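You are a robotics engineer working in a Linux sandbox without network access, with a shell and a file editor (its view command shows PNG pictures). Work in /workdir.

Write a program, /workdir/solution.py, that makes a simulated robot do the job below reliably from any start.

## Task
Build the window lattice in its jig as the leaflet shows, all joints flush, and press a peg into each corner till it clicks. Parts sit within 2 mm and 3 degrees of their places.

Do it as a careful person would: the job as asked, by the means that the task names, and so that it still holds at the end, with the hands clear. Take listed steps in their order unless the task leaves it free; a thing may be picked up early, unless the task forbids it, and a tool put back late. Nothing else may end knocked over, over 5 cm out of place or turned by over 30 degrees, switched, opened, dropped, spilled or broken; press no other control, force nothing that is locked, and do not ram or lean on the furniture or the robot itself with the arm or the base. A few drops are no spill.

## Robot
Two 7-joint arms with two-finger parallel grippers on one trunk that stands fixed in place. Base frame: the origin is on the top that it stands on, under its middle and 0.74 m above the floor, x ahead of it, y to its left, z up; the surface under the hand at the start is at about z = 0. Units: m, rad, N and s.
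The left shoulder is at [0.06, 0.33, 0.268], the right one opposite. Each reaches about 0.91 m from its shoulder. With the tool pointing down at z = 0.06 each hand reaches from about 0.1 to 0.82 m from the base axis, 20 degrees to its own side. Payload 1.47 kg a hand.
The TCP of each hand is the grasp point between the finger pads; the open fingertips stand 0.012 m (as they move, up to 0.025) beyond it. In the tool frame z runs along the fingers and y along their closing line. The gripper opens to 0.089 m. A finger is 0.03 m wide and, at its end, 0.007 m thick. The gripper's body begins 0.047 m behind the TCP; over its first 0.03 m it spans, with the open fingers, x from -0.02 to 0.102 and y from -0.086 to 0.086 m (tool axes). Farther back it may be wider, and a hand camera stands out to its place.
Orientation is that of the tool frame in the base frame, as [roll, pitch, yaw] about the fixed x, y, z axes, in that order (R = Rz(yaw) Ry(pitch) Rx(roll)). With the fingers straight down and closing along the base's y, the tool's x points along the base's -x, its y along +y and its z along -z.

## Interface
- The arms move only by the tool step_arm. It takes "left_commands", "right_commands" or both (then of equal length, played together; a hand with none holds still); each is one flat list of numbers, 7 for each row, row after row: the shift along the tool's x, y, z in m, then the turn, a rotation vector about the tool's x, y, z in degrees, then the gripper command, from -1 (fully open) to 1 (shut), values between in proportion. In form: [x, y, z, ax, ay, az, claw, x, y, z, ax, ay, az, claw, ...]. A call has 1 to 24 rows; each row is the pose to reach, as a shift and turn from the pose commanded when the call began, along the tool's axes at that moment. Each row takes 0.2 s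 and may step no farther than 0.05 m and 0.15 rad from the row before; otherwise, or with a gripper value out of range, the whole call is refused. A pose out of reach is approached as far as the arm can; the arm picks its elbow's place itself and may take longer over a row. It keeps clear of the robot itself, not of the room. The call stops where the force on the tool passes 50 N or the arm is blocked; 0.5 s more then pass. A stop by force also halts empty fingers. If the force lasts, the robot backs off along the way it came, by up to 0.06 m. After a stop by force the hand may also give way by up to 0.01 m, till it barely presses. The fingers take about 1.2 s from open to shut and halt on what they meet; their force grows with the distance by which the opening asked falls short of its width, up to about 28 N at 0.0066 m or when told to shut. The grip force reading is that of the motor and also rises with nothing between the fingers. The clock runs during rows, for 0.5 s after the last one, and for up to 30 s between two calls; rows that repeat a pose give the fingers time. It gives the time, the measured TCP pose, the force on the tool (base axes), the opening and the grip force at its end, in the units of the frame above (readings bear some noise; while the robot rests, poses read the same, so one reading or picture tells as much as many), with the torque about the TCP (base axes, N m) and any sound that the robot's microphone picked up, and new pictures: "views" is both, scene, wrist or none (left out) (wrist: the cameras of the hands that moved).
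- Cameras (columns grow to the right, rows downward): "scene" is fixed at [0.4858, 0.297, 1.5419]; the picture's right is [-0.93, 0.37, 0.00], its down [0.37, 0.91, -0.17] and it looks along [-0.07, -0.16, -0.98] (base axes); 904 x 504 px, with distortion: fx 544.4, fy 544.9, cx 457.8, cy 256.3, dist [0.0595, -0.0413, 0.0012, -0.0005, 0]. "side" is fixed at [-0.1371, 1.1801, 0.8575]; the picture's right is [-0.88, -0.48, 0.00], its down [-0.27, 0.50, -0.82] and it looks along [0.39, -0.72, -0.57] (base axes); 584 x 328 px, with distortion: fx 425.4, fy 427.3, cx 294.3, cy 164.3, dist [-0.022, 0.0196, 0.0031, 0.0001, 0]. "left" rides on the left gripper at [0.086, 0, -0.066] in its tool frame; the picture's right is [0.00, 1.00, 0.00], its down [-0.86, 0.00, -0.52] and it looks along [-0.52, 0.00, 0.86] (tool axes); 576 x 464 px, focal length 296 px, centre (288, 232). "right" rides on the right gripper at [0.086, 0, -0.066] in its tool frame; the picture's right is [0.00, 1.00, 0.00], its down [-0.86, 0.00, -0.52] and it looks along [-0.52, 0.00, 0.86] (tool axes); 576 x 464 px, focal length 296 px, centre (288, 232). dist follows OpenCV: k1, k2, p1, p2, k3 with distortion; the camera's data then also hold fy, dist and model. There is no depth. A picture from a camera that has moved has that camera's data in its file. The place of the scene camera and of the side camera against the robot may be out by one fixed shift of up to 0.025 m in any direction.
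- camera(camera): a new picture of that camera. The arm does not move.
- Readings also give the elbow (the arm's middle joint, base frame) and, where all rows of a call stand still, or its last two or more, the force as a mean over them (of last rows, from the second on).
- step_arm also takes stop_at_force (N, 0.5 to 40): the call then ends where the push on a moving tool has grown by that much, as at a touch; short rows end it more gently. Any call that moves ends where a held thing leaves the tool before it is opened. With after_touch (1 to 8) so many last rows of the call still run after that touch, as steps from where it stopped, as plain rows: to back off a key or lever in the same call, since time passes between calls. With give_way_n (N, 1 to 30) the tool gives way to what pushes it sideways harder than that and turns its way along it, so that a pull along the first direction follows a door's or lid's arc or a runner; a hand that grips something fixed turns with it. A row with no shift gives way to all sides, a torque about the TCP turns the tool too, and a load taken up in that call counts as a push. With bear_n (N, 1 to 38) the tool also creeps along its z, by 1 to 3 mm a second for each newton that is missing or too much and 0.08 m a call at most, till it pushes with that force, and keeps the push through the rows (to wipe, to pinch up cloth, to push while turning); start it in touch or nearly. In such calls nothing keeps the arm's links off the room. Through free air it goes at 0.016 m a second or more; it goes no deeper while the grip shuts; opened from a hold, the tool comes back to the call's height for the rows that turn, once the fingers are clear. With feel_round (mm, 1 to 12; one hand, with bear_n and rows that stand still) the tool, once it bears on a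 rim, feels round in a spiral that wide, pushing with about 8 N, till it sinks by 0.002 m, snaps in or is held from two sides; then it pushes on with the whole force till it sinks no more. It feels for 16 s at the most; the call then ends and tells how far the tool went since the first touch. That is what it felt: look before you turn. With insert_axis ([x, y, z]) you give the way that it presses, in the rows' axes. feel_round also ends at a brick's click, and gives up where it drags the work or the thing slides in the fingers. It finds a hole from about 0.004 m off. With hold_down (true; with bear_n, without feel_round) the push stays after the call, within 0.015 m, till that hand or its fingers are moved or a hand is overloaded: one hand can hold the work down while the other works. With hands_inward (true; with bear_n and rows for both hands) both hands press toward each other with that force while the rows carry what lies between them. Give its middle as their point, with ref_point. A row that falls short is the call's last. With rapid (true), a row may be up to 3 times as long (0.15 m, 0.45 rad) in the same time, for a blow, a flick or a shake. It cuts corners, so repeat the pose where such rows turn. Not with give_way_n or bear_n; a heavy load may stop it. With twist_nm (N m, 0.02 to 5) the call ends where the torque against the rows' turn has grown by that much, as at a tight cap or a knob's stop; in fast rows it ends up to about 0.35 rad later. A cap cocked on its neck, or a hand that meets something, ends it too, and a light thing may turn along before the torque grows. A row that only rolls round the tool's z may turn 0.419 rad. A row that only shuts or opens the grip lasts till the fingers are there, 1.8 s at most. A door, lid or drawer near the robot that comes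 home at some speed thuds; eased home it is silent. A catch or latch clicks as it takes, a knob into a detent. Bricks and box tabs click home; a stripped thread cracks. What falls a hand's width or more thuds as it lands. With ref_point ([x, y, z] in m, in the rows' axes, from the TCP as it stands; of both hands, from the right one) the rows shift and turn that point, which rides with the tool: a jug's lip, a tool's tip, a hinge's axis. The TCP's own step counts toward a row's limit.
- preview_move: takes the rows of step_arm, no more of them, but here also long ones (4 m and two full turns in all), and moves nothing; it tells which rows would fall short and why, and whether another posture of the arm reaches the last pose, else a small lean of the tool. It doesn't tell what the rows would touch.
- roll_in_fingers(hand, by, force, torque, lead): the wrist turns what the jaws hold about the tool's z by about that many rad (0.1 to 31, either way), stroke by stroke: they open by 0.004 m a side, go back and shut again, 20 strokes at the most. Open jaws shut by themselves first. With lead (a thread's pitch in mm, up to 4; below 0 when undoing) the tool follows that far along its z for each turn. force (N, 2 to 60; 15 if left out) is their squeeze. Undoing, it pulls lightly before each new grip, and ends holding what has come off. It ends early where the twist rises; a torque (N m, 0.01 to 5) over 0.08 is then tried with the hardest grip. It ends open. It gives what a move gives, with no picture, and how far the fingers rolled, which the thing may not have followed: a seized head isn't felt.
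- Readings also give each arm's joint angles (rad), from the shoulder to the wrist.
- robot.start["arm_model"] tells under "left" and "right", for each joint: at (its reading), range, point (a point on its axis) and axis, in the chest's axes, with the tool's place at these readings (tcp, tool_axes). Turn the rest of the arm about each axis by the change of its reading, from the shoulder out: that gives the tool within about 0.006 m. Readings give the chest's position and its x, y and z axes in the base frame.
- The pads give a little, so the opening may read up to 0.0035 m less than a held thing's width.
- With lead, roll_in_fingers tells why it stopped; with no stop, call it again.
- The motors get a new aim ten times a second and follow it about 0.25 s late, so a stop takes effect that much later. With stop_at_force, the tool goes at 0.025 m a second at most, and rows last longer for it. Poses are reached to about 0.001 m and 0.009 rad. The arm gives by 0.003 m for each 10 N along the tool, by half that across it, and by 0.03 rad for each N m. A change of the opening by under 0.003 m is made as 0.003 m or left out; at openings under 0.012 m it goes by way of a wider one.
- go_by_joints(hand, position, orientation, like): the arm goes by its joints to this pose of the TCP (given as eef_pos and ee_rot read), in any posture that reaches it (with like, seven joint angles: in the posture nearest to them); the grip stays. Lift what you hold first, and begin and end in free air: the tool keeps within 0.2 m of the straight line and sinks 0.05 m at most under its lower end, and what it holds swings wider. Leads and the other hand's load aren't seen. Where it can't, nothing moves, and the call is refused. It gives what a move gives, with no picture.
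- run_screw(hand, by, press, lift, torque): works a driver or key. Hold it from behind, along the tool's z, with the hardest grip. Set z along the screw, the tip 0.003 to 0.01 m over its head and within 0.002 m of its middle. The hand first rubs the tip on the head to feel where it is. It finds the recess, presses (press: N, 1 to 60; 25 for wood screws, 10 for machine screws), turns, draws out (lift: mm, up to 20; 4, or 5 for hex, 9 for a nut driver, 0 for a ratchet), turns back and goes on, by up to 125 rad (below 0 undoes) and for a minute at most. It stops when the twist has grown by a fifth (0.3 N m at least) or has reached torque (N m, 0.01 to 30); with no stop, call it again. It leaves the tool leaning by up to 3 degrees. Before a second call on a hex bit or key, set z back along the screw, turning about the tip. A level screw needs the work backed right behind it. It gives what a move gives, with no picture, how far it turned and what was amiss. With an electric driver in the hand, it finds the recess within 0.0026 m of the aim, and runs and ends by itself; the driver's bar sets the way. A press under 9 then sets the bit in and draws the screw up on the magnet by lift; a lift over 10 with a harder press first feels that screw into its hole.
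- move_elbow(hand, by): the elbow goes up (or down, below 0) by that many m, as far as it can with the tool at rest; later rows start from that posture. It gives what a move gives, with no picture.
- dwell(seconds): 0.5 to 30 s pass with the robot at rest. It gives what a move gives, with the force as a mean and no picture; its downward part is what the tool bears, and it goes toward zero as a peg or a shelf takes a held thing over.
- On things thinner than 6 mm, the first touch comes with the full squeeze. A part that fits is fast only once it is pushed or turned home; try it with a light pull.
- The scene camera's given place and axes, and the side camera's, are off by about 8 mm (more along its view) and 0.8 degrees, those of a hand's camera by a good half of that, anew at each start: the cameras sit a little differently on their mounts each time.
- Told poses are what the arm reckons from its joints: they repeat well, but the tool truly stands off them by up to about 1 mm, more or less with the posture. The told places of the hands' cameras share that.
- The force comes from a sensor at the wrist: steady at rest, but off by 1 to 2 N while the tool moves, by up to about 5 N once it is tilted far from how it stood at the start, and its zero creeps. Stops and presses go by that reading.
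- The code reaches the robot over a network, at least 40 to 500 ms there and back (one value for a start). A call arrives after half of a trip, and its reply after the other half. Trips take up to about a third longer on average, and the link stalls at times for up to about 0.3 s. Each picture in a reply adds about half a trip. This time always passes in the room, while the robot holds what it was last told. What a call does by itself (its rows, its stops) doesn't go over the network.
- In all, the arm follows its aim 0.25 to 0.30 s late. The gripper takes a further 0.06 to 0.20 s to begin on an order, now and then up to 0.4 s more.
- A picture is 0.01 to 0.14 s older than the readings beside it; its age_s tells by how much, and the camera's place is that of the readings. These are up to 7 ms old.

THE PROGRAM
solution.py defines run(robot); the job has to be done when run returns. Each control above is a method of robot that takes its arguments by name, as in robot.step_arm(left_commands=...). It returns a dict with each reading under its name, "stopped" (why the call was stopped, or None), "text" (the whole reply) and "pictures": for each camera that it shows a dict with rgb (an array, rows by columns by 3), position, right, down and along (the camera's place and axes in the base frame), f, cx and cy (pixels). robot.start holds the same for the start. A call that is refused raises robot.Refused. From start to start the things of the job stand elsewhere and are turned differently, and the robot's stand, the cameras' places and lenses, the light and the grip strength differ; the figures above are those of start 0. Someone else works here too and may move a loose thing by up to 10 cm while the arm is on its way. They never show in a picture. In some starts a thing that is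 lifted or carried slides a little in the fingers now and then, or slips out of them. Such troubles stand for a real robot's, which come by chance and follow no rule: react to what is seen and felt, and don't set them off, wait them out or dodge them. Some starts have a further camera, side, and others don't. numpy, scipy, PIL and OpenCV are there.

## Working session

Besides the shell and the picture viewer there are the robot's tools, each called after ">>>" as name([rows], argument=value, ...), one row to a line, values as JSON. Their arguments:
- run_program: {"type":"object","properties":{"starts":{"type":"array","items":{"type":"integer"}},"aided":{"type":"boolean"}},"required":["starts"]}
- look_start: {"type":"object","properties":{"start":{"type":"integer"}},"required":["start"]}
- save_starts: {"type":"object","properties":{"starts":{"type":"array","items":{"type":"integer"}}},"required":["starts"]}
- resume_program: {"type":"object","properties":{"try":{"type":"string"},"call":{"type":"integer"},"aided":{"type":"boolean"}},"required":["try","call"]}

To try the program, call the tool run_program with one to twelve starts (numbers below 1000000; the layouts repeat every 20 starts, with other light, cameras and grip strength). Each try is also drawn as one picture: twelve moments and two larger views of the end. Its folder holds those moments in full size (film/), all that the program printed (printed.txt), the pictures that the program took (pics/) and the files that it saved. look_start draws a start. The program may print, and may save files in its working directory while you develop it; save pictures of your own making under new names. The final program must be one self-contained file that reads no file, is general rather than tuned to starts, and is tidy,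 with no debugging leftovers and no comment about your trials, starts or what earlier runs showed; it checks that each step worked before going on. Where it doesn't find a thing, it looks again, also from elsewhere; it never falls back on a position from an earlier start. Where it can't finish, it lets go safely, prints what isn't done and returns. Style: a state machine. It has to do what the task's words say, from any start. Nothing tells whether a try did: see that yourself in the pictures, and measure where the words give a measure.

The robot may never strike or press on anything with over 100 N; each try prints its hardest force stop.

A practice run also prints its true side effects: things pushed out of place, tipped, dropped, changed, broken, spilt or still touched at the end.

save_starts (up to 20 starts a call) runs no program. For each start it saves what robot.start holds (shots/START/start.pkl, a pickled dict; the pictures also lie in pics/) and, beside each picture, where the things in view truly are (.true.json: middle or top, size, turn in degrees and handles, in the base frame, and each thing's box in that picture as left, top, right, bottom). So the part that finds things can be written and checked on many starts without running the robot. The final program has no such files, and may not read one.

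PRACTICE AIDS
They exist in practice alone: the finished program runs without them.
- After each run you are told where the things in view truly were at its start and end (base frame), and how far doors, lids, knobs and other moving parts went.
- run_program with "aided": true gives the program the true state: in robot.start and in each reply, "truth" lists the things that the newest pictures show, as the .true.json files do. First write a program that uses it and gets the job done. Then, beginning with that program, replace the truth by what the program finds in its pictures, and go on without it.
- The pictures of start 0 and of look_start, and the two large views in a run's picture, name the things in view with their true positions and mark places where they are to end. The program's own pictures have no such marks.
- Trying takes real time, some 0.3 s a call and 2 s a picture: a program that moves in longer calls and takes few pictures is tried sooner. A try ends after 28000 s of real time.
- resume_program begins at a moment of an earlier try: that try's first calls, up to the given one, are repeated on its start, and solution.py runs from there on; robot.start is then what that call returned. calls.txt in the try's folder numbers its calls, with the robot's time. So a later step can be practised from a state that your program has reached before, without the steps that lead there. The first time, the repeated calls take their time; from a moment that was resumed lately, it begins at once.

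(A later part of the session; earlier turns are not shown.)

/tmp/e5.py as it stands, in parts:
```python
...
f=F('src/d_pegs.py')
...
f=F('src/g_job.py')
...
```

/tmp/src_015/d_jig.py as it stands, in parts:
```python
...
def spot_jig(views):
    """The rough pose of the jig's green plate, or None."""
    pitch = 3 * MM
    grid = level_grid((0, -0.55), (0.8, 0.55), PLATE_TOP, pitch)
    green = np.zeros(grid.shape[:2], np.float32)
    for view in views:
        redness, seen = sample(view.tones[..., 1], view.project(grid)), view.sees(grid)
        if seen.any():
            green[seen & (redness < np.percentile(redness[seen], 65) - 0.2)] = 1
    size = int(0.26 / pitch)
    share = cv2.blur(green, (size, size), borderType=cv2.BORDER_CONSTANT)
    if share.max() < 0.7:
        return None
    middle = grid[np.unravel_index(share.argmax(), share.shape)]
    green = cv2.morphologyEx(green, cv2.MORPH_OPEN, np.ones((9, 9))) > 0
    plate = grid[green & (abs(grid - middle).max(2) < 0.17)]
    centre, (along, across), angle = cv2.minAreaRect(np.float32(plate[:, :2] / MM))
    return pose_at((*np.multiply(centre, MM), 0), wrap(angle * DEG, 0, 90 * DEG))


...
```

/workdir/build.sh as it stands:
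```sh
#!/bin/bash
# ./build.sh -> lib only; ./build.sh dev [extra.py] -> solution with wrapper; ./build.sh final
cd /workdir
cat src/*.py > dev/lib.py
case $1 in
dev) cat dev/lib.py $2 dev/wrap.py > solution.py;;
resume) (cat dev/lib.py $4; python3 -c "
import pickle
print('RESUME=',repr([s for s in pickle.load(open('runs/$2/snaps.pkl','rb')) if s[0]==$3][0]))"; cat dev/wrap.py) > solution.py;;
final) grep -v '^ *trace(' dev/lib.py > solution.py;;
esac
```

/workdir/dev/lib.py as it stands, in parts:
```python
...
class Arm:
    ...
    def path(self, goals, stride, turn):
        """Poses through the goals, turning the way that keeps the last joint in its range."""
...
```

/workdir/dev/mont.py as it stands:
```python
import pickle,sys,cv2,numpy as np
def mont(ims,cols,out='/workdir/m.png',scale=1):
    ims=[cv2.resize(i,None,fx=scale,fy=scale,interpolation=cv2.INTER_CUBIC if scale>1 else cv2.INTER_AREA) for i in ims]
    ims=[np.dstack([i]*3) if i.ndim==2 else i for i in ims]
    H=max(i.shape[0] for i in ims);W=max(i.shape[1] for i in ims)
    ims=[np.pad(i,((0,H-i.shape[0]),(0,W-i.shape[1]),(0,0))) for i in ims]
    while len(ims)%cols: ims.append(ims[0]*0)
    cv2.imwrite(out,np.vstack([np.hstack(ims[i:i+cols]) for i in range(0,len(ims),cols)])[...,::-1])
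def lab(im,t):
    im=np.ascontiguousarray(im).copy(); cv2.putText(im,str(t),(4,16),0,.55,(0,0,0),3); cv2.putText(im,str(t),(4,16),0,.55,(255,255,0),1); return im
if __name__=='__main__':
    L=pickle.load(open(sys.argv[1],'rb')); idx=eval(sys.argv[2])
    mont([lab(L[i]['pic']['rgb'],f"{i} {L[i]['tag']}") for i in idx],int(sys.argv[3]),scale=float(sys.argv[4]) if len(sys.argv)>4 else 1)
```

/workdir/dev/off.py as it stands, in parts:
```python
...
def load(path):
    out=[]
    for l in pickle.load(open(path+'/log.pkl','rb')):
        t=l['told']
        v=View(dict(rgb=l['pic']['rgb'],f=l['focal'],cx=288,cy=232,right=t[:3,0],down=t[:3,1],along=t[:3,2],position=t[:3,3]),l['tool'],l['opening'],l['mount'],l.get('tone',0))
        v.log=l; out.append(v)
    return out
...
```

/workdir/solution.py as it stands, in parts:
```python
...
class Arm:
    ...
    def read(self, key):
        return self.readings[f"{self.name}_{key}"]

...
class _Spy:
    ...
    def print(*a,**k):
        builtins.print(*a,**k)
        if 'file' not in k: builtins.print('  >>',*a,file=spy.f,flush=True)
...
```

View /workdir/m.png

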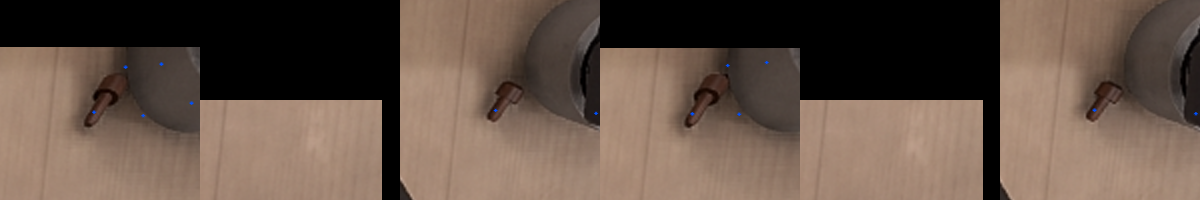

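```bash
cd /workdir; ./build.sh final; python3 - <<'EOF'
import ast,re,collections
s=open('solution.py').read(); t=ast.parse(s)
words=collections.Counter(re.findall(r'[A-Za-z_]\w*',s))
defs=[n.name for n in ast.walk(t) if isinstance(n,(ast.FunctionDef,ast.ClassDef))]+[n.id for n in ast.walk(t) if isinstance(n,ast.Name) and isinstance(n.ctx,ast.Store)]+[a.asname or a.name for n in ast.walk(t) if isinstance(n,(ast.Import,ast.ImportFrom)) for a in n.names]
print('once:',sorted({d for d in defs if words[d]==1}))
for fn in ast.walk(t):
    if isinstance(fn,ast.FunctionDef):
        st={n.id for n in ast.walk(fn) if isinstance(n,ast.Name) and isinstance(n.ctx,ast.Store)}|{a.arg for a in fn.args.args}
        ld={n.id for n in ast.walk(fn) if isinstance(n,ast.Name) and isinstance(n.ctx,ast.Load)}
        if st-ld-{'_','self'}: print(fn.name,st-ld-{'_','self'})
import builtins
alln={n.id for n in ast.walk(t) if isinstance(n,ast.Name)}-set(defs)-set(dir(builtins))-{a.arg for n in ast.walk(t) if isinstance(n,ast.arguments) for a in n.args+[x for x in (n.vararg,n.kwarg) if x]}
print('undefined',alln)
L=s.split('\n'); print(len(L),'long',[(i+1,len(l)) for i,l in enumerate(L) if len(l)>118], 'triple blank',[i for i in range(len(L)-2) if not(L[i] or L[i+1] or L[i+2])])
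EOF
grep -n -i "trace\|truth\|open(\|start \|trial\|debug" solution.py | cut -c1-140
```

```text
once: ['carry_bar', 'carry_peg', 'check_peg', 'choose', 'find_bar', 'find_jig', 'find_peg', 'finish', 'free_bar', 'lay_out_peg', 'pick_bar', 'pick_peg', 'press_bar', 'press_peg', 'recover', 'seat_bar', 'set_peg', 'turn_bar']
spot_jig {'across', 'along'}
undefined {'setback', 'speed', 'spin'}
1542 long [] triple blank []
340:    """Fits the parameters of poses_in_views, which start at 0 and are known to `spread`.
571:    return max((fit_bar(views, kind, start) for start in starts[-8:]), key=lambda bar: bar.mark)
726:def in_the_open(points, jig):
803:        if self.jig is not None and not in_the_open(apply(pose, HAND), self.jig).all():
921:        start = self.aim
1219:                    if in_the_open(apply(stripe, [-0.04 * X, 0.04 * X]), arm.jig).any()]
1391:                    if spot[0] > 0 and in_the_open(spot, jig) and not (aside and relief(jig, spot))]
```

```bash
cd /workdir; sed -i 's/centre, (along, across), angle = cv2/centre, _, angle = cv2/' src/d_jig.py; ./build.sh final; python3 -c "import solution"; md5sum solution.py
```

```text
e50ccacd9b1ff0a7df1763de573c136b  solution.py
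```

>>> run_program(starts=[120,121,122,123,124,125,126,127,128,129,130,131])

```text
start 120: the program ran to its end; ended at 1138 s after 680 calls; force stops 0; side effects: none; picture: runs/024_start120/film.png
truly, at the start (base frame, m): lattice stile middle [0.195, 0.164, 0.011], turned -179.0 degrees; lower lattice bar middle [0.348, 0.256, 0.011], turned 178.0 degrees; lower lattice bar middle [0.401, 0.301, 0.011], turned -3.0 degrees; lower lattice bar middle [0.346, 0.351, 0.011], turned -4.0 degrees; lattice stile middle [0.378, 0.212, 0.011], turned -1.0 degrees; lattice rail middle [0.337, -0.229, 0.011], turned -2.0 degrees; cross lattice bar middle [0.367, -0.334, 0.011], turned 0.0 degrees; cross lattice bar middle [0.374, -0.366, 0.011], turned 0.0 degrees; cross lattice bar middle [0.383, -0.417, 0.011], turned -4.0 degrees; cross lattice bar middle [0.477, -0.48, 0.011], turned 178.0 degrees; lattice rail middle [0.353, -0.28, 0.011], turned -3.0 degrees; corner peg middle [0.498, 0.523, 0.008], turned -51.0 degrees; corner peg middle [0.202, 0.49, 0.008], turned 28.0 degrees; corner peg middle [0.546, 0.437, 0.008], turned 32.0 degrees; corner peg middle [0.278, 0.476, 0.008], turned 70.0 degrees; leaflet middle [0.638, -0.037, 0.133], turned -88.0 degrees
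truly, at the end (base frame, m): lattice stile middle [0.373, -0.14, 0.023], turned 180.0 degrees; lower lattice bar middle [0.373, -0.084, 0.023], turned 180.0 degrees; lower lattice bar middle [0.373, -0.03, 0.023], turned 0.0 degrees; lower lattice bar middle [0.373, 0.024, 0.023], turned 0.0 degrees; lattice stile middle [0.373, 0.08, 0.023], turned 0.0 degrees; lattice rail middle [0.485, -0.03, 0.023], turned 90.0 degrees; cross lattice bar middle [0.439, -0.03, 0.023], turned 90.0 degrees; cross lattice bar middle [0.307, -0.03, 0.023], turned 90.0 degrees; cross lattice bar middle [0.395, -0.03, 0.023], turned 90.0 degrees; cross lattice bar middle [0.351, -0.03, 0.023], turned -90.0 degrees; lattice rail middle [0.261, -0.03, 0.023], turned 90.0 degrees; corner peg middle [0.485, 0.08, 0.031], turned -91.0 degrees; corner peg middle [0.261, 0.08, 0.031], turned -138.0 degrees; corner peg middle [0.485, -0.14, 0.031], turned 172.0 degrees; corner peg middle [0.261, -0.14, 0.031], turned -90.0 degrees; slat blank middle [0.286, -0.542, 0.066], turned -90.0 degrees
The lattice is built and pegged.

start 121: the program ran to its end; ended at 1222 s after 717 calls; force stops 0; side effects: none; picture: runs/024_start121/film.png
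truly, at the start (base frame, m): lattice stile middle [0.286, 0.103, 0.011], turned -5.0 degrees; lower lattice bar middle [0.423, 0.205, 0.011], turned -178.0 degrees; lower lattice bar middle [0.375, 0.249, 0.011], turned -2.0 degrees; lower lattice bar middle [0.376, 0.425, 0.011], turned 11.0 degrees; lattice stile middle [0.319, 0.16, 0.011], turned 0.0 degrees; lattice rail middle [0.33, -0.265, 0.011], turned -4.0 degrees; cross lattice bar middle [0.315, -0.379, 0.011], turned 3.0 degrees; cross lattice bar middle [0.298, -0.421, 0.011], turned 3.0 degrees; cross lattice bar middle [0.3, -0.479, 0.011], turned 0.0 degrees; cross lattice bar middle [0.373, -0.527, 0.011], turned 1.0 degrees; lattice rail middle [0.334, -0.329, 0.011], turned -1.0 degrees; corner peg middle [0.568, 0.256, 0.008], turned 72.0 degrees; corner peg middle [0.146, 0.254, 0.008], turned 30.0 degrees; corner peg middle [0.141, 0.204, 0.008], turned 75.0 degrees; corner peg middle [0.203, 0.356, 0.008], turned -100.0 degrees; leaflet middle [0.59, -0.103, 0.133], turned -88.0 degrees
truly, at the end (base frame, m): lattice stile middle [0.323, -0.19, 0.023], turned 0.0 degrees; lower lattice bar middle [0.323, -0.134, 0.023], turned 180.0 degrees; lower lattice bar middle [0.323, -0.08, 0.023], turned 0.0 degrees; lower lattice bar middle [0.323, -0.026, 0.023], turned 0.0 degrees; lattice stile middle [0.323, 0.03, 0.023], turned 0.0 degrees; lattice rail middle [0.435, -0.08, 0.023], turned 90.0 degrees; cross lattice bar middle [0.389, -0.08, 0.023], turned 90.0 degrees; cross lattice bar middle [0.257, -0.08, 0.023], turned 90.0 degrees; cross lattice bar middle [0.345, -0.08, 0.023], turned 90.0 degrees; cross lattice bar middle [0.301, -0.08, 0.023], turned 90.0 degrees; lattice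 rail middle [0.211, -0.08, 0.023], turned 90.0 degrees; corner peg middle [0.435, -0.19, 0.031], turned -136.0 degrees; corner peg middle [0.435, 0.03, 0.031], turned -79.0 degrees; corner peg middle [0.211, -0.19, 0.031], turned -46.0 degrees; corner peg middle [0.211, 0.03, 0.031], turned -95.0 degrees; slat blank middle [0.236, -0.592, 0.066], turned -90.0 degrees
CHECK_PEG: the peg doesn't lie the right way round yet
The lattice is built and pegged.

start 122: the program ran to its end; ended at 1238 s after 714 calls; force stops 0; side effects: none; picture: runs/024_start122/film.png
truly, at the start (base frame, m): lattice stile middle [0.283, 0.153, 0.011], turned -179.0 degrees; lower lattice bar middle [0.324, 0.27, 0.011], turned 0.0 degrees; lower lattice bar middle [0.392, 0.315, 0.011], turned -2.0 degrees; lower lattice bar middle [0.335, 0.36, 0.011], turned 2.0 degrees; lattice stile middle [0.328, 0.212, 0.011], turned 3.0 degrees; lattice rail middle [0.304, -0.209, 0.011], turned -8.0 degrees; cross lattice bar middle [0.375, -0.322, 0.011], turned -2.0 degrees; cross lattice bar middle [0.385, -0.374, 0.011], turned -1.0 degrees; cross lattice bar middle [0.385, -0.415, 0.011], turned -1.0 degrees; cross lattice bar middle [0.291, -0.478, 0.011], turned -6.0 degrees; lattice rail middle [0.506, -0.279, 0.011], turned -177.0 degrees; corner peg middle [0.162, 0.333, 0.008], turned 126.0 degrees; corner peg middle [0.509, 0.41, 0.008], turned 112.0 degrees; corner peg middle [0.604, 0.384, 0.008], turned 104.0 degrees; corner peg middle [0.27, 0.493, 0.008], turned 61.0 degrees; leaflet middle [0.647, -0.021, 0.133], turned -89.0 degrees
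truly, at the end (base frame, m): lattice stile middle [0.373, -0.14, 0.023], turned 180.0 degrees; lower lattice bar middle [0.373, -0.084, 0.023], turned 0.0 degrees; lower lattice bar middle [0.373, -0.03, 0.023], turned 0.0 degrees; lower lattice bar middle [0.373, 0.024, 0.023], turned 0.0 degrees; lattice stile middle [0.373, 0.08, 0.023], turned 0.0 degrees; lattice rail middle [0.485, -0.03, 0.023], turned 90.0 degrees; cross lattice bar middle [0.439, -0.03, 0.023], turned 90.0 degrees; cross lattice bar middle [0.307, -0.03, 0.023], turned 90.0 degrees; cross lattice bar middle [0.395, -0.03, 0.023], turned 90.0 degrees; cross lattice bar middle [0.351, -0.03, 0.023], turned 90.0 degrees; lattice rail middle [0.261, -0.03, 0.023], turned -90.0 degrees; corner peg middle [0.485, 0.08, 0.031], turned -77.0 degrees; corner peg middle [0.485, -0.14, 0.031], turned -136.0 degrees; corner peg middle [0.261, -0.14, 0.031], turned -91.0 degrees; corner peg middle [0.261, 0.08, 0.031], turned -91.0 degrees; slat blank middle [0.286, -0.542, 0.066], turned -90.0 degrees
The lattice is built and pegged.

start 123: the program ran to its end; ended at 1274 s after 825 calls; force stops 0; side effects: none; picture: runs/024_start123/film.png
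truly, at the start (base frame, m): lattice stile middle [0.383, 0.155, 0.011], turned -5.0 degrees; lower lattice bar middle [0.398, 0.246, 0.011], turned 1.0 degrees; lower lattice bar middle [0.41, 0.292, 0.011], turned 178.0 degrees; lower lattice bar middle [0.415, 0.343, 0.011], turned -6.0 degrees; lattice stile middle [0.325, 0.208, 0.011], turned 0.0 degrees; lattice rail middle [0.357, -0.218, 0.011], turned 1.0 degrees; cross lattice bar middle [0.294, -0.328, 0.011], turned -1.0 degrees; cross lattice bar middle [0.365, -0.37, 0.011], turned 3.0 degrees; cross lattice bar middle [0.371, -0.409, 0.011], turned 1.0 degrees; cross lattice bar middle [0.393, -0.464, 0.011], turned 7.0 degrees; lattice rail middle [0.353, -0.271, 0.011], turned 0.0 degrees; corner peg middle [0.216, 0.365, 0.008], turned 128.0 degrees; corner peg middle [0.111, 0.186, 0.008], turned -66.0 degrees; corner peg middle [0.446, 0.505, 0.008], turned -69.0 degrees; corner peg middle [0.197, 0.416, 0.008], turned -26.0 degrees; leaflet middle [0.641, 0.007, 0.133], turned -91.0 degrees
truly, at the end (base frame, m): lattice stile middle [0.373, -0.14, 0.023], turned 0.0 degrees; lower lattice bar middle [0.373, -0.084, 0.023], turned 0.0 degrees; lower lattice bar middle [0.373, -0.03, 0.023], turned -180.0 degrees; lower lattice bar middle [0.373, 0.024, 0.023], turned 0.0 degrees; lattice stile middle [0.373, 0.08, 0.023], turned 0.0 degrees; lattice rail middle [0.485, -0.03, 0.023], turned 90.0 degrees; cross lattice bar middle [0.439, -0.03, 0.023], turned 90.0 degrees; cross lattice bar middle [0.307, -0.03, 0.023], turned 90.0 degrees; cross lattice bar middle [0.395, -0.03, 0.023], turned 90.0 degrees; cross lattice bar middle [0.351, -0.03, 0.023], turned 90.0 degrees; lattice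 rail middle [0.261, -0.03, 0.023], turned 90.0 degrees; corner peg middle [0.485, -0.14, 0.031], turned -139.0 degrees; corner peg middle [0.485, 0.08, 0.031], turned -103.0 degrees; corner peg middle [0.261, -0.14, 0.031], turned -83.0 degrees; corner peg middle [0.261, 0.08, 0.031], turned -91.0 degrees; slat blank middle [0.286, -0.542, 0.066], turned -90.0 degrees
CARRY_BAR: the right hand didn't get there (stopped in row 10 (right hand): the held thing left the tool; the commanded pose is now the measured one)
CHECK_PEG: the peg doesn't lie the right way round yet
CHECK_PEG: the peg doesn't lie the right way round yet
The lattice is built and pegged.

start 124: the program ran to its end; ended at 1280 s after 708 calls; force stops 0; side effects: none; picture: runs/024_start124/film.png
truly, at the start (base frame, m): lattice stile middle [0.306, 0.099, 0.011], turned -1.0 degrees; lower lattice bar middle [0.324, 0.201, 0.011], turned -3.0 degrees; lower lattice bar middle [0.289, 0.247, 0.011], turned 2.0 degrees; lower lattice bar middle [0.341, 0.288, 0.011], turned -3.0 degrees; lattice stile middle [0.286, 0.152, 0.011], turned 3.0 degrees; lattice rail middle [0.329, -0.275, 0.011], turned -2.0 degrees; cross lattice bar middle [0.316, -0.362, 0.011], turned -3.0 degrees; cross lattice bar middle [0.295, -0.4, 0.011], turned 0.0 degrees; cross lattice bar middle [0.238, -0.441, 0.011], turned -4.0 degrees; cross lattice bar middle [0.342, -0.499, 0.011], turned 8.0 degrees; lattice rail middle [0.319, -0.32, 0.011], turned 0.0 degrees; corner peg middle [0.209, 0.412, 0.008], turned -67.0 degrees; corner peg middle [0.508, 0.377, 0.008], turned 4.0 degrees; corner peg middle [0.229, 0.337, 0.023], turned 36.0 degrees; corner peg middle [0.435, 0.356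, 0.008], turned -137.0 degrees; leaflet middle [0.589, -0.094, 0.133], turned -92.0 degrees
truly, at the end (base frame, m): lattice stile middle [0.323, -0.19, 0.023], turned 0.0 degrees; lower lattice bar middle [0.323, -0.134, 0.023], turned 0.0 degrees; lower lattice bar middle [0.323, -0.08, 0.023], turned 0.0 degrees; lower lattice bar middle [0.323, -0.026, 0.023], turned 0.0 degrees; lattice stile middle [0.323, 0.03, 0.023], turned 0.0 degrees; lattice rail middle [0.435, -0.08, 0.023], turned 90.0 degrees; cross lattice bar middle [0.389, -0.08, 0.023], turned 90.0 degrees; cross lattice bar middle [0.257, -0.08, 0.023], turned 90.0 degrees; cross lattice bar middle [0.345, -0.08, 0.023], turned 90.0 degrees; cross lattice bar middle [0.301, -0.08, 0.023], turned 90.0 degrees; lattice rail middle [0.211, -0.08, 0.023], turned 90.0 degrees; corner peg middle [0.211, 0.03, 0.031], turned -103.0 degrees; corner peg middle [0.211, -0.19, 0.031], turned -44.0 degrees; corner peg middle [0.435, 0.03, 0.031], turned -99.0 degrees; corner peg middle [0.435, -0.19, 0.031], turned -151.0 degrees; slat blank middle [0.236, -0.592, 0.066], turned -90.0 degrees
PICK_BAR: the left hand fell short
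LAY_OUT_PEG: the left hand didn't get there (stopped in row 20 (left hand): the held thing left the tool; the commanded pose is now the measured one)
The lattice is built and pegged.

start 125: the program ran to its end; ended at 1349 s after 671 calls; force stops 0; side effects: none; picture: runs/024_start125/film.png
truly, at the start (base frame, m): lattice stile middle [0.37, 0.261, 0.011], turned 0.0 degrees; lower lattice bar middle [0.391, 0.351, 0.011], turned -179.0 degrees; lower lattice bar middle [0.31, 0.422, 0.011], turned 1.0 degrees; lower lattice bar middle [0.398, 0.454, 0.011], turned 0.0 degrees; lattice stile middle [0.373, 0.308, 0.011], turned -3.0 degrees; lattice rail middle [0.307, -0.127, 0.011], turned -5.0 degrees; cross lattice bar middle [0.38, -0.216, 0.011], turned -2.0 degrees; cross lattice bar middle [0.412, -0.272, 0.011], turned -1.0 degrees; cross lattice bar middle [0.378, -0.318, 0.011], turned 0.0 degrees; cross lattice bar middle [0.351, -0.388, 0.011], turned 3.0 degrees; lattice rail middle [0.431, -0.178, 0.011], turned -179.0 degrees; corner peg middle [0.497, 0.569, 0.008], turned 164.0 degrees; corner peg middle [0.536, 0.415, 0.008], turned 29.0 degrees; corner peg middle [0.313, 0.22, 0.007], turned 110.0 degrees; corner peg middle [0.247, 0.51, 0.008], turned -30.0 degrees; leaflet middle [0.639, 0.07, 0.133], turned -90.0 degrees
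truly, at the end (base frame, m): lattice stile middle [0.373, -0.04, 0.023], turned 0.0 degrees; lower lattice bar middle [0.373, 0.016, 0.023], turned 180.0 degrees; lower lattice bar middle [0.373, 0.07, 0.023], turned 0.0 degrees; lower lattice bar middle [0.373, 0.124, 0.023], turned 0.0 degrees; lattice stile middle [0.373, 0.18, 0.023], turned 0.0 degrees; lattice rail middle [0.485, 0.07, 0.023], turned 90.0 degrees; cross lattice bar middle [0.439, 0.07, 0.023], turned 90.0 degrees; cross lattice bar middle [0.307, 0.07, 0.023], turned 90.0 degrees; cross lattice bar middle [0.395, 0.07, 0.023], turned 90.0 degrees; cross lattice bar middle [0.351, 0.07, 0.023], turned 90.0 degrees; lattice rail middle [0.261, 0.07, 0.023], turned -90.0 degrees; corner peg middle [0.261, -0.04, 0.031], turned -80.0 degrees; corner peg middle [0.485, -0.04, 0.031], turned -85.0 degrees; corner peg middle [0.261, 0.18, 0.031], turned -121.0 degrees; corner peg middle [0.485, 0.18, 0.031], turned -76.0 degrees; clamping wedge middle [0.286, -0.498, 0.046], turned -90.0 degrees
The lattice is built and pegged.

start 126: the program ran to its end; ended at 1469 s after 881 calls; force stops 0; side effects: none; picture: runs/024_start126/film.png
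truly, at the start (base frame, m): lattice stile middle [0.366, 0.265, 0.011], turned -178.0 degrees; lower lattice bar middle [0.367, 0.357, 0.011], turned -1.0 degrees; lower lattice bar middle [0.396, 0.395, 0.011], turned -3.0 degrees; lower lattice bar middle [0.334, 0.45, 0.011], turned 0.0 degrees; lattice stile middle [0.376, 0.312, 0.011], turned 0.0 degrees; lattice rail middle [0.329, -0.113, 0.011], turned 4.0 degrees; cross lattice bar middle [0.331, -0.217, 0.011], turned 174.0 degrees; cross lattice bar middle [0.361, -0.266, 0.011], turned -3.0 degrees; cross lattice bar middle [0.314, -0.319, 0.011], turned 2.0 degrees; cross lattice bar middle [0.447, -0.36, 0.011], turned 177.0 degrees; lattice rail middle [0.369, -0.17, 0.011], turned 0.0 degrees; corner peg middle [0.362, 0.578, 0.008], turned 157.0 degrees; corner peg middle [0.483, 0.5, 0.008], turned -71.0 degrees; corner peg middle [0.588, 0.505, 0.008], turned -88.0 degrees; corner peg middle [0.163, 0.505, 0.008], turned -59.0 degrees; leaflet middle [0.639, 0.07, 0.133], turned -90.0 degrees
truly, at the end (base frame, m): lattice stile middle [0.373, -0.04, 0.023], turned 180.0 degrees; lower lattice bar middle [0.373, 0.016, 0.023], turned 0.0 degrees; lower lattice bar middle [0.373, 0.07, 0.023], turned 180.0 degrees; lower lattice bar middle [0.373, 0.124, 0.023], turned 0.0 degrees; lattice stile middle [0.373, 0.18, 0.023], turned 0.0 degrees; lattice rail middle [0.485, 0.07, 0.023], turned 90.0 degrees; cross lattice bar middle [0.439, 0.07, 0.023], turned -90.0 degrees; cross lattice bar middle [0.307, 0.07, 0.023], turned 90.0 degrees; cross lattice bar middle [0.395, 0.07, 0.023], turned 90.0 degrees; cross lattice bar middle [0.351, 0.07, 0.023], turned -90.0 degrees; lattice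 rail middle [0.261, 0.07, 0.023], turned 90.0 degrees; corner peg middle [0.485, 0.18, 0.031], turned -101.0 degrees; corner peg middle [0.485, -0.04, 0.031], turned -96.0 degrees; corner peg middle [0.261, -0.04, 0.031], turned 78.0 degrees; corner peg middle [0.261, 0.18, 0.031], turned -91.0 degrees; clamping wedge middle [0.286, -0.498, 0.046], turned -90.0 degrees
CARRY_BAR: the left hand didn't get there (stopped in row 8 (left hand): the held thing left the tool; the commanded pose is now the measured one)
PRESS_BAR: the lower bar isn't flush
CARRY_BAR: the right hand didn't get there (stopped in row 7 (right hand): the held thing left the tool; the commanded pose is now the measured one)
CARRY_BAR: the right hand didn't get there (stopped in row 13 (right hand): the held thing left the tool; the commanded pose is now the measured one)
CARRY_PEG: the left hand didn't get there (stopped in row 10 (left hand): the held thing left the tool; the commanded pose is now the measured one)
The lattice is built and pegged.

start 127: the program ran to its end; ended at 1295 s after 762 calls; force stops 0; side effects: none; picture: runs/024_start127/film.png
truly, at the start (base frame, m): lattice stile middle [0.385, 0.151, 0.011], turned -1.0 degrees; lower lattice bar middle [0.377, 0.259, 0.011], turned 0.0 degrees; lower lattice bar middle [0.54, 0.51, 0.011], turned 174.0 degrees; lower lattice bar middle [0.332, 0.349, 0.011], turned -1.0 degrees; lattice stile middle [0.387, 0.215, 0.011], turned -4.0 degrees; lattice rail middle [0.369, -0.207, 0.011], turned 0.0 degrees; cross lattice bar middle [0.406, -0.309, 0.011], turned 0.0 degrees; cross lattice bar middle [0.469, -0.352, 0.011], turned -2.0 degrees; cross lattice bar middle [0.384, -0.406, 0.011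], turned -7.0 degrees; cross lattice bar middle [0.455, -0.472, 0.011], turned 5.0 degrees; lattice rail middle [0.37, -0.247, 0.011], turned -1.0 degrees; corner peg middle [0.568, 0.254, 0.008], turned 80.0 degrees; corner peg middle [0.35, 0.303, 0.008], turned -119.0 degrees; corner peg middle [0.585, 0.307, 0.008], turned 29.0 degrees; corner peg middle [0.173, 0.292, 0.008], turned 38.0 degrees; leaflet middle [0.639, -0.03, 0.133], turned -90.0 degrees
truly, at the end (base frame, m): lattice stile middle [0.373, -0.14, 0.023], turned 0.0 degrees; lower lattice bar middle [0.373, -0.084, 0.023], turned 0.0 degrees; lower lattice bar middle [0.373, 0.024, 0.023], turned -180.0 degrees; lower lattice bar middle [0.373, -0.03, 0.023], turned 0.0 degrees; lattice stile middle [0.373, 0.08, 0.023], turned 0.0 degrees; lattice rail middle [0.485, -0.03, 0.023], turned 90.0 degrees; cross lattice bar middle [0.439, -0.03, 0.023], turned 90.0 degrees; cross lattice bar middle [0.307, -0.03, 0.023], turned 90.0 degrees; cross lattice bar middle [0.395, -0.03, 0.023], turned 90.0 degrees; cross lattice bar middle [0.351, -0.03, 0.023], turned 90.0 degrees; lattice rail middle [0.261, -0.03, 0.023], turned 90.0 degrees; corner peg middle [0.261, -0.14, 0.031], turned -56.0 degrees; corner peg middle [0.485, -0.14, 0.031], turned -152.0 degrees; corner peg middle [0.485, 0.08, 0.031], turned -76.0 degrees; corner peg middle [0.261, 0.08, 0.031], turned -107.0 degrees; slat blank middle [0.286, -0.542, 0.066], turned -90.0 degrees
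CHECK_PEG: the peg doesn't lie the right way round yet
CHECK_PEG: the peg doesn't lie the right way round yet
The lattice is built and pegged.

start 128: the program ran to its end; ended at 2220 s after 1378 calls; force stops 0; side effects: none; picture: runs/024_start128/film.png
truly, at the start (base frame, m): lattice stile middle [0.345, 0.249, 0.011], turned 3.0 degrees; lower lattice bar middle [0.447, 0.373, 0.011], turned 2.0 degrees; lower lattice bar middle [0.461, 0.578, 0.011], turned 165.0 degrees; lower lattice bar middle [0.209, 0.424, 0.011], turned 174.0 degrees; lattice stile middle [0.291, 0.311, 0.011], turned 177.0 degrees; lattice rail middle [0.355, -0.115, 0.011], turned 4.0 degrees; cross lattice bar middle [0.373, -0.229, 0.011], turned 0.0 degrees; cross lattice bar middle [0.369, -0.263, 0.011], turned 0.0 degrees; cross lattice bar middle [0.461, -0.304, 0.011], turned -180.0 degrees; cross lattice bar middle [0.459, -0.375, 0.011], turned -7.0 degrees; lattice rail middle [0.357, -0.182, 0.011], turned -2.0 degrees; corner peg middle [0.461, 0.43, 0.008], turned -151.0 degrees; corner peg middle [0.596, 0.432, 0.008], turned -46.0 degrees; corner peg middle [0.246, 0.56, 0.008], turned 55.0 degrees; corner peg middle [0.505, 0.307, 0.008], turned 32.0 degrees; leaflet middle [0.641, 0.106, 0.133], turned -88.0 degrees
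truly, at the end (base frame, m): lattice stile middle [0.373, -0.04, 0.023], turned 0.0 degrees; lower lattice bar middle [0.373, 0.016, 0.023], turned 0.0 degrees; lower lattice bar middle [0.373, 0.124, 0.023], turned 180.0 degrees; lower lattice bar middle [0.373, 0.07, 0.023], turned 180.0 degrees; lattice stile middle [0.373, 0.18, 0.023], turned -180.0 degrees; lattice rail middle [0.485, 0.07, 0.023], turned 90.0 degrees; cross lattice bar middle [0.439, 0.07, 0.023], turned 90.0 degrees; cross lattice bar middle [0.307, 0.07, 0.023], turned 90.0 degrees; cross lattice bar middle [0.395, 0.07, 0.023], turned -90.0 degrees; cross lattice bar middle [0.351, 0.07, 0.023], turned 90.0 degrees; lattice rail middle [0.261, 0.069, 0.023], turned 90.0 degrees; corner peg middle [0.261, -0.04, 0.031], turned -88.0 degrees; corner peg middle [0.485, 0.18, 0.031], turned -82.0 degrees; corner peg middle [0.262, 0.185, 0.041], turned -70.0 degrees; corner peg middle [0.485, -0.04, 0.031], turned -100.0 degrees; clamping wedge middle [0.286, -0.498, 0.046], turned -90.0 degrees
SET_PEG: the peg doesn't find its hole
FIND_PEG: no peg was found
FIND_PEG: no peg was found
FIND_PEG: no peg was found
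FIND_PEG: no peg was found
FIND_PEG: no peg was found
FIND_PEG: no peg was found
FIND_PEG: no peg was found
Not done: the peg at (-112, +110) mm

start 129: the program ran to its end; ended at 1426 s after 706 calls; force stops 0; side effects: none; picture: runs/024_start129/film.png
truly, at the start (base frame, m): lattice stile middle [0.152, 0.189, 0.011], turned 2.0 degrees; lower lattice bar middle [0.322, 0.312, 0.011], turned 0.0 degrees; lower lattice bar middle [0.326, 0.357, 0.011], turned 5.0 degrees; lower lattice bar middle [0.285, 0.409, 0.011], turned 2.0 degrees; lattice stile middle [0.327, 0.265, 0.011], turned -2.0 degrees; lattice rail middle [0.206, -0.168, 0.011], turned -6.0 degrees; cross lattice bar middle [0.328, -0.281, 0.011], turned -1.0 degrees; cross lattice bar middle [0.304, -0.322, 0.011], turned 2.0 degrees; cross lattice bar middle [0.293, -0.366, 0.011], turned -3.0 degrees; cross lattice bar middle [0.32, -0.423, 0.011], turned -6.0 degrees; lattice rail middle [0.317, -0.231, 0.011], turned -1.0 degrees; corner peg middle [0.506, 0.462, 0.008], turned 21.0 degrees; corner peg middle [0.202, 0.46, 0.008], turned -167.0 degrees; corner peg middle [0.2, 0.534, 0.008], turned -105.0 degrees; corner peg middle [0.346, 0.529, 0.008], turned 53.0 degrees; leaflet middle [0.591, 0.002, 0.133], turned -90.0 degrees
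truly, at the end (base frame, m): lattice stile middle [0.323, -0.09, 0.023], turned 0.0 degrees; lower lattice bar middle [0.323, -0.034, 0.023], turned 0.0 degrees; lower lattice bar middle [0.323, 0.02, 0.023], turned 0.0 degrees; lower lattice bar middle [0.323, 0.074, 0.023], turned 0.0 degrees; lattice stile middle [0.323, 0.13, 0.023], turned 0.0 degrees; lattice rail middle [0.435, 0.02, 0.023], turned 90.0 degrees; cross lattice bar middle [0.389, 0.02, 0.023], turned 90.0 degrees; cross lattice bar middle [0.257, 0.02, 0.023], turned 90.0 degrees; cross lattice bar middle [0.345, 0.02, 0.023], turned 90.0 degrees; cross lattice bar middle [0.301, 0.02, 0.023], turned 90.0 degrees; lattice rail middle [0.211, 0.02, 0.023], turned 90.0 degrees; corner peg middle [0.435, -0.09, 0.031], turned -91.0 degrees; corner peg middle [0.211, -0.09, 0.031], turned -43.0 degrees; corner peg middle [0.211, 0.13, 0.031], turned -79.0 degrees; corner peg middle [0.435, 0.13, 0.031], turned -106.0 degrees; clamping wedge middle [0.236, -0.548, 0.046], turned -90.0 degrees
PICK_BAR: the cross bar is no longer where it was
The lattice is built and pegged.

start 130: the program ran to its end; ended at 1490 s after 813 calls; force stops 0; side effects: none; picture: runs/024_start130/film.png
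truly, at the start (base frame, m): lattice stile middle [0.389, 0.064, 0.011], turned -3.0 degrees; lower lattice bar middle [0.406, 0.166, 0.011], turned -2.0 degrees; lower lattice bar middle [0.371, 0.205, 0.011], turned -2.0 degrees; lower lattice bar middle [0.397, 0.249, 0.011], turned -1.0 degrees; lattice stile middle [0.368, 0.116, 0.011], turned 3.0 degrees; lattice rail middle [0.387, -0.322, 0.011], turned -5.0 degrees; cross lattice bar middle [0.377, -0.419, 0.011], turned 0.0 degrees; cross lattice bar middle [0.283, -0.484, 0.011], turned 2.0 degrees; cross lattice bar middle [0.252, -0.595, 0.011], turned -2.0 degrees; cross lattice bar middle [0.382, -0.535, 0.011], turned -8.0 degrees; lattice rail middle [0.396, -0.379, 0.011], turned 2.0 degrees; corner peg middle [0.412, 0.396, 0.008], turned 152.0 degrees; corner peg middle [0.165, 0.305, 0.008], turned 84.0 degrees; corner peg middle [0.418, 0.347, 0.008], turned 150.0 degrees; corner peg middle [0.265, 0.39, 0.008], turned 115.0 degrees; slat blank middle [0.43, -0.642, 0.066], turned -90.0 degrees
truly, at the end (base frame, m): lattice stile middle [0.373, -0.24, 0.023], turned 0.0 degrees; lower lattice bar middle [0.373, -0.184, 0.023], turned 0.0 degrees; lower lattice bar middle [0.373, -0.13, 0.023], turned 0.0 degrees; lower lattice bar middle [0.373, -0.076, 0.023], turned 0.0 degrees; lattice stile middle [0.373, -0.02, 0.023], turned 0.0 degrees; lattice rail middle [0.485, -0.13, 0.023], turned 90.0 degrees; cross lattice bar middle [0.439, -0.13, 0.023], turned 90.0 degrees; cross lattice bar middle [0.307, -0.13, 0.023], turned -90.0 degrees; cross lattice bar middle [0.351, -0.13, 0.023], turned 90.0 degrees; cross lattice bar middle [0.395, -0.13, 0.023], turned 90.0 degrees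; lattice rail middle [0.261, -0.13, 0.023], turned 90.0 degrees; corner peg middle [0.261, -0.24, 0.031], turned -12.0 degrees; corner peg middle [0.261, -0.02, 0.031], turned -88.0 degrees; corner peg middle [0.485, -0.24, 0.031], turned 122.0 degrees; corner peg middle [0.485, -0.02, 0.031], turned -82.0 degrees; slat blank middle [0.286, -0.642, 0.066], turned -90.0 degrees
CARRY_BAR: the right hand didn't get there (stopped in row 5 (right hand): the held thing left the tool; the commanded pose is now the measured one)
PICK_BAR: the cross bar is no longer where it was
CARRY_BAR: the right hand didn't get there (stopped in row 12 (right hand): the held thing left the tool; the commanded pose is now the measured one)
LAY_OUT_PEG: the left hand didn't get there (stopped in row 5 (left hand): the held thing left the tool; the commanded pose is now the measured one)
The lattice is built and pegged.

start 131: the program ran to its end; ended at 1246 s after 695 calls; force stops 0; side effects: none; picture: runs/024_start131/film.png
truly, at the start (base frame, m): lattice stile middle [0.205, 0.098, 0.011], turned -4.0 degrees; lower lattice bar middle [0.293, 0.24, 0.011], turned -173.0 degrees; lower lattice bar middle [0.441, 0.395, 0.011], turned -1.0 degrees; lower lattice bar middle [0.35, 0.296, 0.011], turned 3.0 degrees; lattice stile middle [0.384, 0.173, 0.011], turned -3.0 degrees; lattice rail middle [0.341, -0.277, 0.011], turned 2.0 degrees; cross lattice bar middle [0.288, -0.37, 0.011], turned 1.0 degrees; cross lattice bar middle [0.362, -0.422, 0.011], turned 2.0 degrees; cross lattice bar middle [0.289, -0.479, 0.011], turned 0.0 degrees; cross lattice bar middle [0.224, -0.516, 0.011], turned -2.0 degrees; lattice rail middle [0.313, -0.327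, 0.011], turned -3.0 degrees; corner peg middle [0.53, 0.254, 0.008], turned 76.0 degrees; corner peg middle [0.421, 0.466, 0.008], turned 23.0 degrees; corner peg middle [0.452, 0.342, 0.008], turned 12.0 degrees; corner peg middle [0.231, 0.447, 0.008], turned -37.0 degrees; leaflet middle [0.598, -0.074, 0.133], turned -89.0 degrees
truly, at the end (base frame, m): lattice stile middle [0.323, -0.19, 0.023], turned 0.0 degrees; lower lattice bar middle [0.323, -0.134, 0.023], turned -180.0 degrees; lower lattice bar middle [0.323, -0.026, 0.023], turned 0.0 degrees; lower lattice bar middle [0.323, -0.08, 0.023], turned 0.0 degrees; lattice stile middle [0.323, 0.03, 0.023], turned 0.0 degrees; lattice rail middle [0.435, -0.08, 0.023], turned 90.0 degrees; cross lattice bar middle [0.389, -0.08, 0.023], turned 90.0 degrees; cross lattice bar middle [0.257, -0.08, 0.023], turned 90.0 degrees; cross lattice bar middle [0.345, -0.08, 0.023], turned 90.0 degrees; cross lattice bar middle [0.301, -0.08, 0.023], turned 90.0 degrees; lattice rail middle [0.211, -0.08, 0.023], turned 90.0 degrees; corner peg middle [0.435, -0.19, 0.031], turned -116.0 degrees; corner peg middle [0.435, 0.03, 0.031], turned -74.0 degrees; corner peg middle [0.211, -0.19, 0.031], turned -43.0 degrees; corner peg middle [0.211, 0.03, 0.031], turned -102.0 degrees; slat blank middle [0.236, -0.592, 0.066], turned -90.0 degrees
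The lattice is built and pegged.
```

```bash
cd /workdir; cp solution.py dev/final_v1.py; ls runs/024_start128; ls runs/024_start128/pics | wc -l; ls runs/024_start128/pics | sed -n '1,4p'; grep -n "stop_at_force" runs/024_start128/calls.txt | tail -12 | cut -c1-200; sed -n 1,3p runs/024_start128/calls.txt | cut -c1-200
```

```text
calls.txt
film
film.png
pics
printed.txt
solution.py
580
000_left.json
000_left.png
000_right.json
000_right.png
1 3.7 s go_by_joints
2 4.8 s step_arm
3 5.1 s preview_move
```

```bash
cd /workdir; python3 - <<'EOF'
import json,glob,sys,cv2
sys.path.insert(0,'dev')
from mont import *
fs=sorted(glob.glob('runs/024_start128/pics/*_left.json'),key=lambda f:int(f.split('/')[-1].split('_')[0]))
J=[json.load(open(f)) for f in fs]
print(J[5].keys())
idx=[i for i,j in enumerate(J) if abs(j['along'][2])<0.6]
for i in idx: print(fs[i],J[i]['position'],J[i]['along'])
i=idx[-1]
rd=lambda i: lab(cv2.imread(fs[i][:-4]+'png')[...,::-1],fs[i][-13:-5])
crop=lambda im,x,y,r: cv2.resize(im[y-r:y+r,x-r:x+r],(420,420),interpolation=cv2.INTER_CUBIC)
mont([crop(rd(k),288,265,90) for k in idx[-3:]]+[cv2.resize(rd(k)[:,56:520],(420,420)) for k in (i+1,i+2,i+3)],3)
EOF
```

```text
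dict_keys(['position', 'right', 'down', 'along', 'f', 'cx', 'cy', 'age_s'])
runs/024_start128/pics/533_left.json [0.4861, -0.1659, 0.1012] [-0.0021, 0.8993, -0.4372]
runs/024_start128/pics/599_left.json [0.262, -0.1669, 0.1015] [0.0014, 0.8979, -0.4402]
runs/024_start128/pics/659_left.json [0.4853, 0.0529, 0.1007] [0.0003, 0.8999, -0.436]
```

View /workdir/m.png

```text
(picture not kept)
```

```bash
cd /workdir; python3 - <<'EOF'
import json,glob,sys,cv2
sys.path.insert(0,'dev')
from mont import *
fs=sorted(glob.glob('runs/024_start128/pics/*_left.json'),key=lambda f:int(f.split('/')[-1].split('_')[0]))
J=[json.load(open(f)) for f in fs]
i=[k for k,f in enumerate(fs) if '659_' in f][0]
for k in range(i+4,i+11): print(fs[k][-13:],J[k]['position'],J[k]['along'])
rd=lambda i: cv2.imread(fs[i][:-4]+'png')[...,::-1]
crop=lambda k,x,y,r: lab(cv2.resize(rd(k)[y-r:y+r,x-r:x+r],(320,320),interpolation=cv2.INTER_CUBIC),fs[k][-13:-5])
mont([crop(i+6,288,215,60),crop(i+7,288,180,110),crop(i+8,288,265,90),crop(i+9,400,250,60)],4)
EOF
```

```text
693_left.json [0.2902, 0.6229, 0.1366] [-0.297, -0.4225, -0.8563]
707_left.json [0.4332, 0.3351, 0.189] [-0.0011, -0.0321, -0.9995]
709_left.json [0.4336, 0.2581, 0.1887] [0.0032, 0.2761, -0.9611]
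715_left.json [0.4337, 0.3251, 0.1794] [0.0041, -0.437, -0.8995]
721_left.json [0.2616, 0.0617, 0.1298] [-0.0001, 0.7761, -0.6307]
748_left.json [0.3805, 0.0696, 0.4483] [0.0025, 0.1631, -0.9866]
752_left.json [0.4411, 0.5254, 0.1886] [-0.0014, -0.0319, -0.9995]
```

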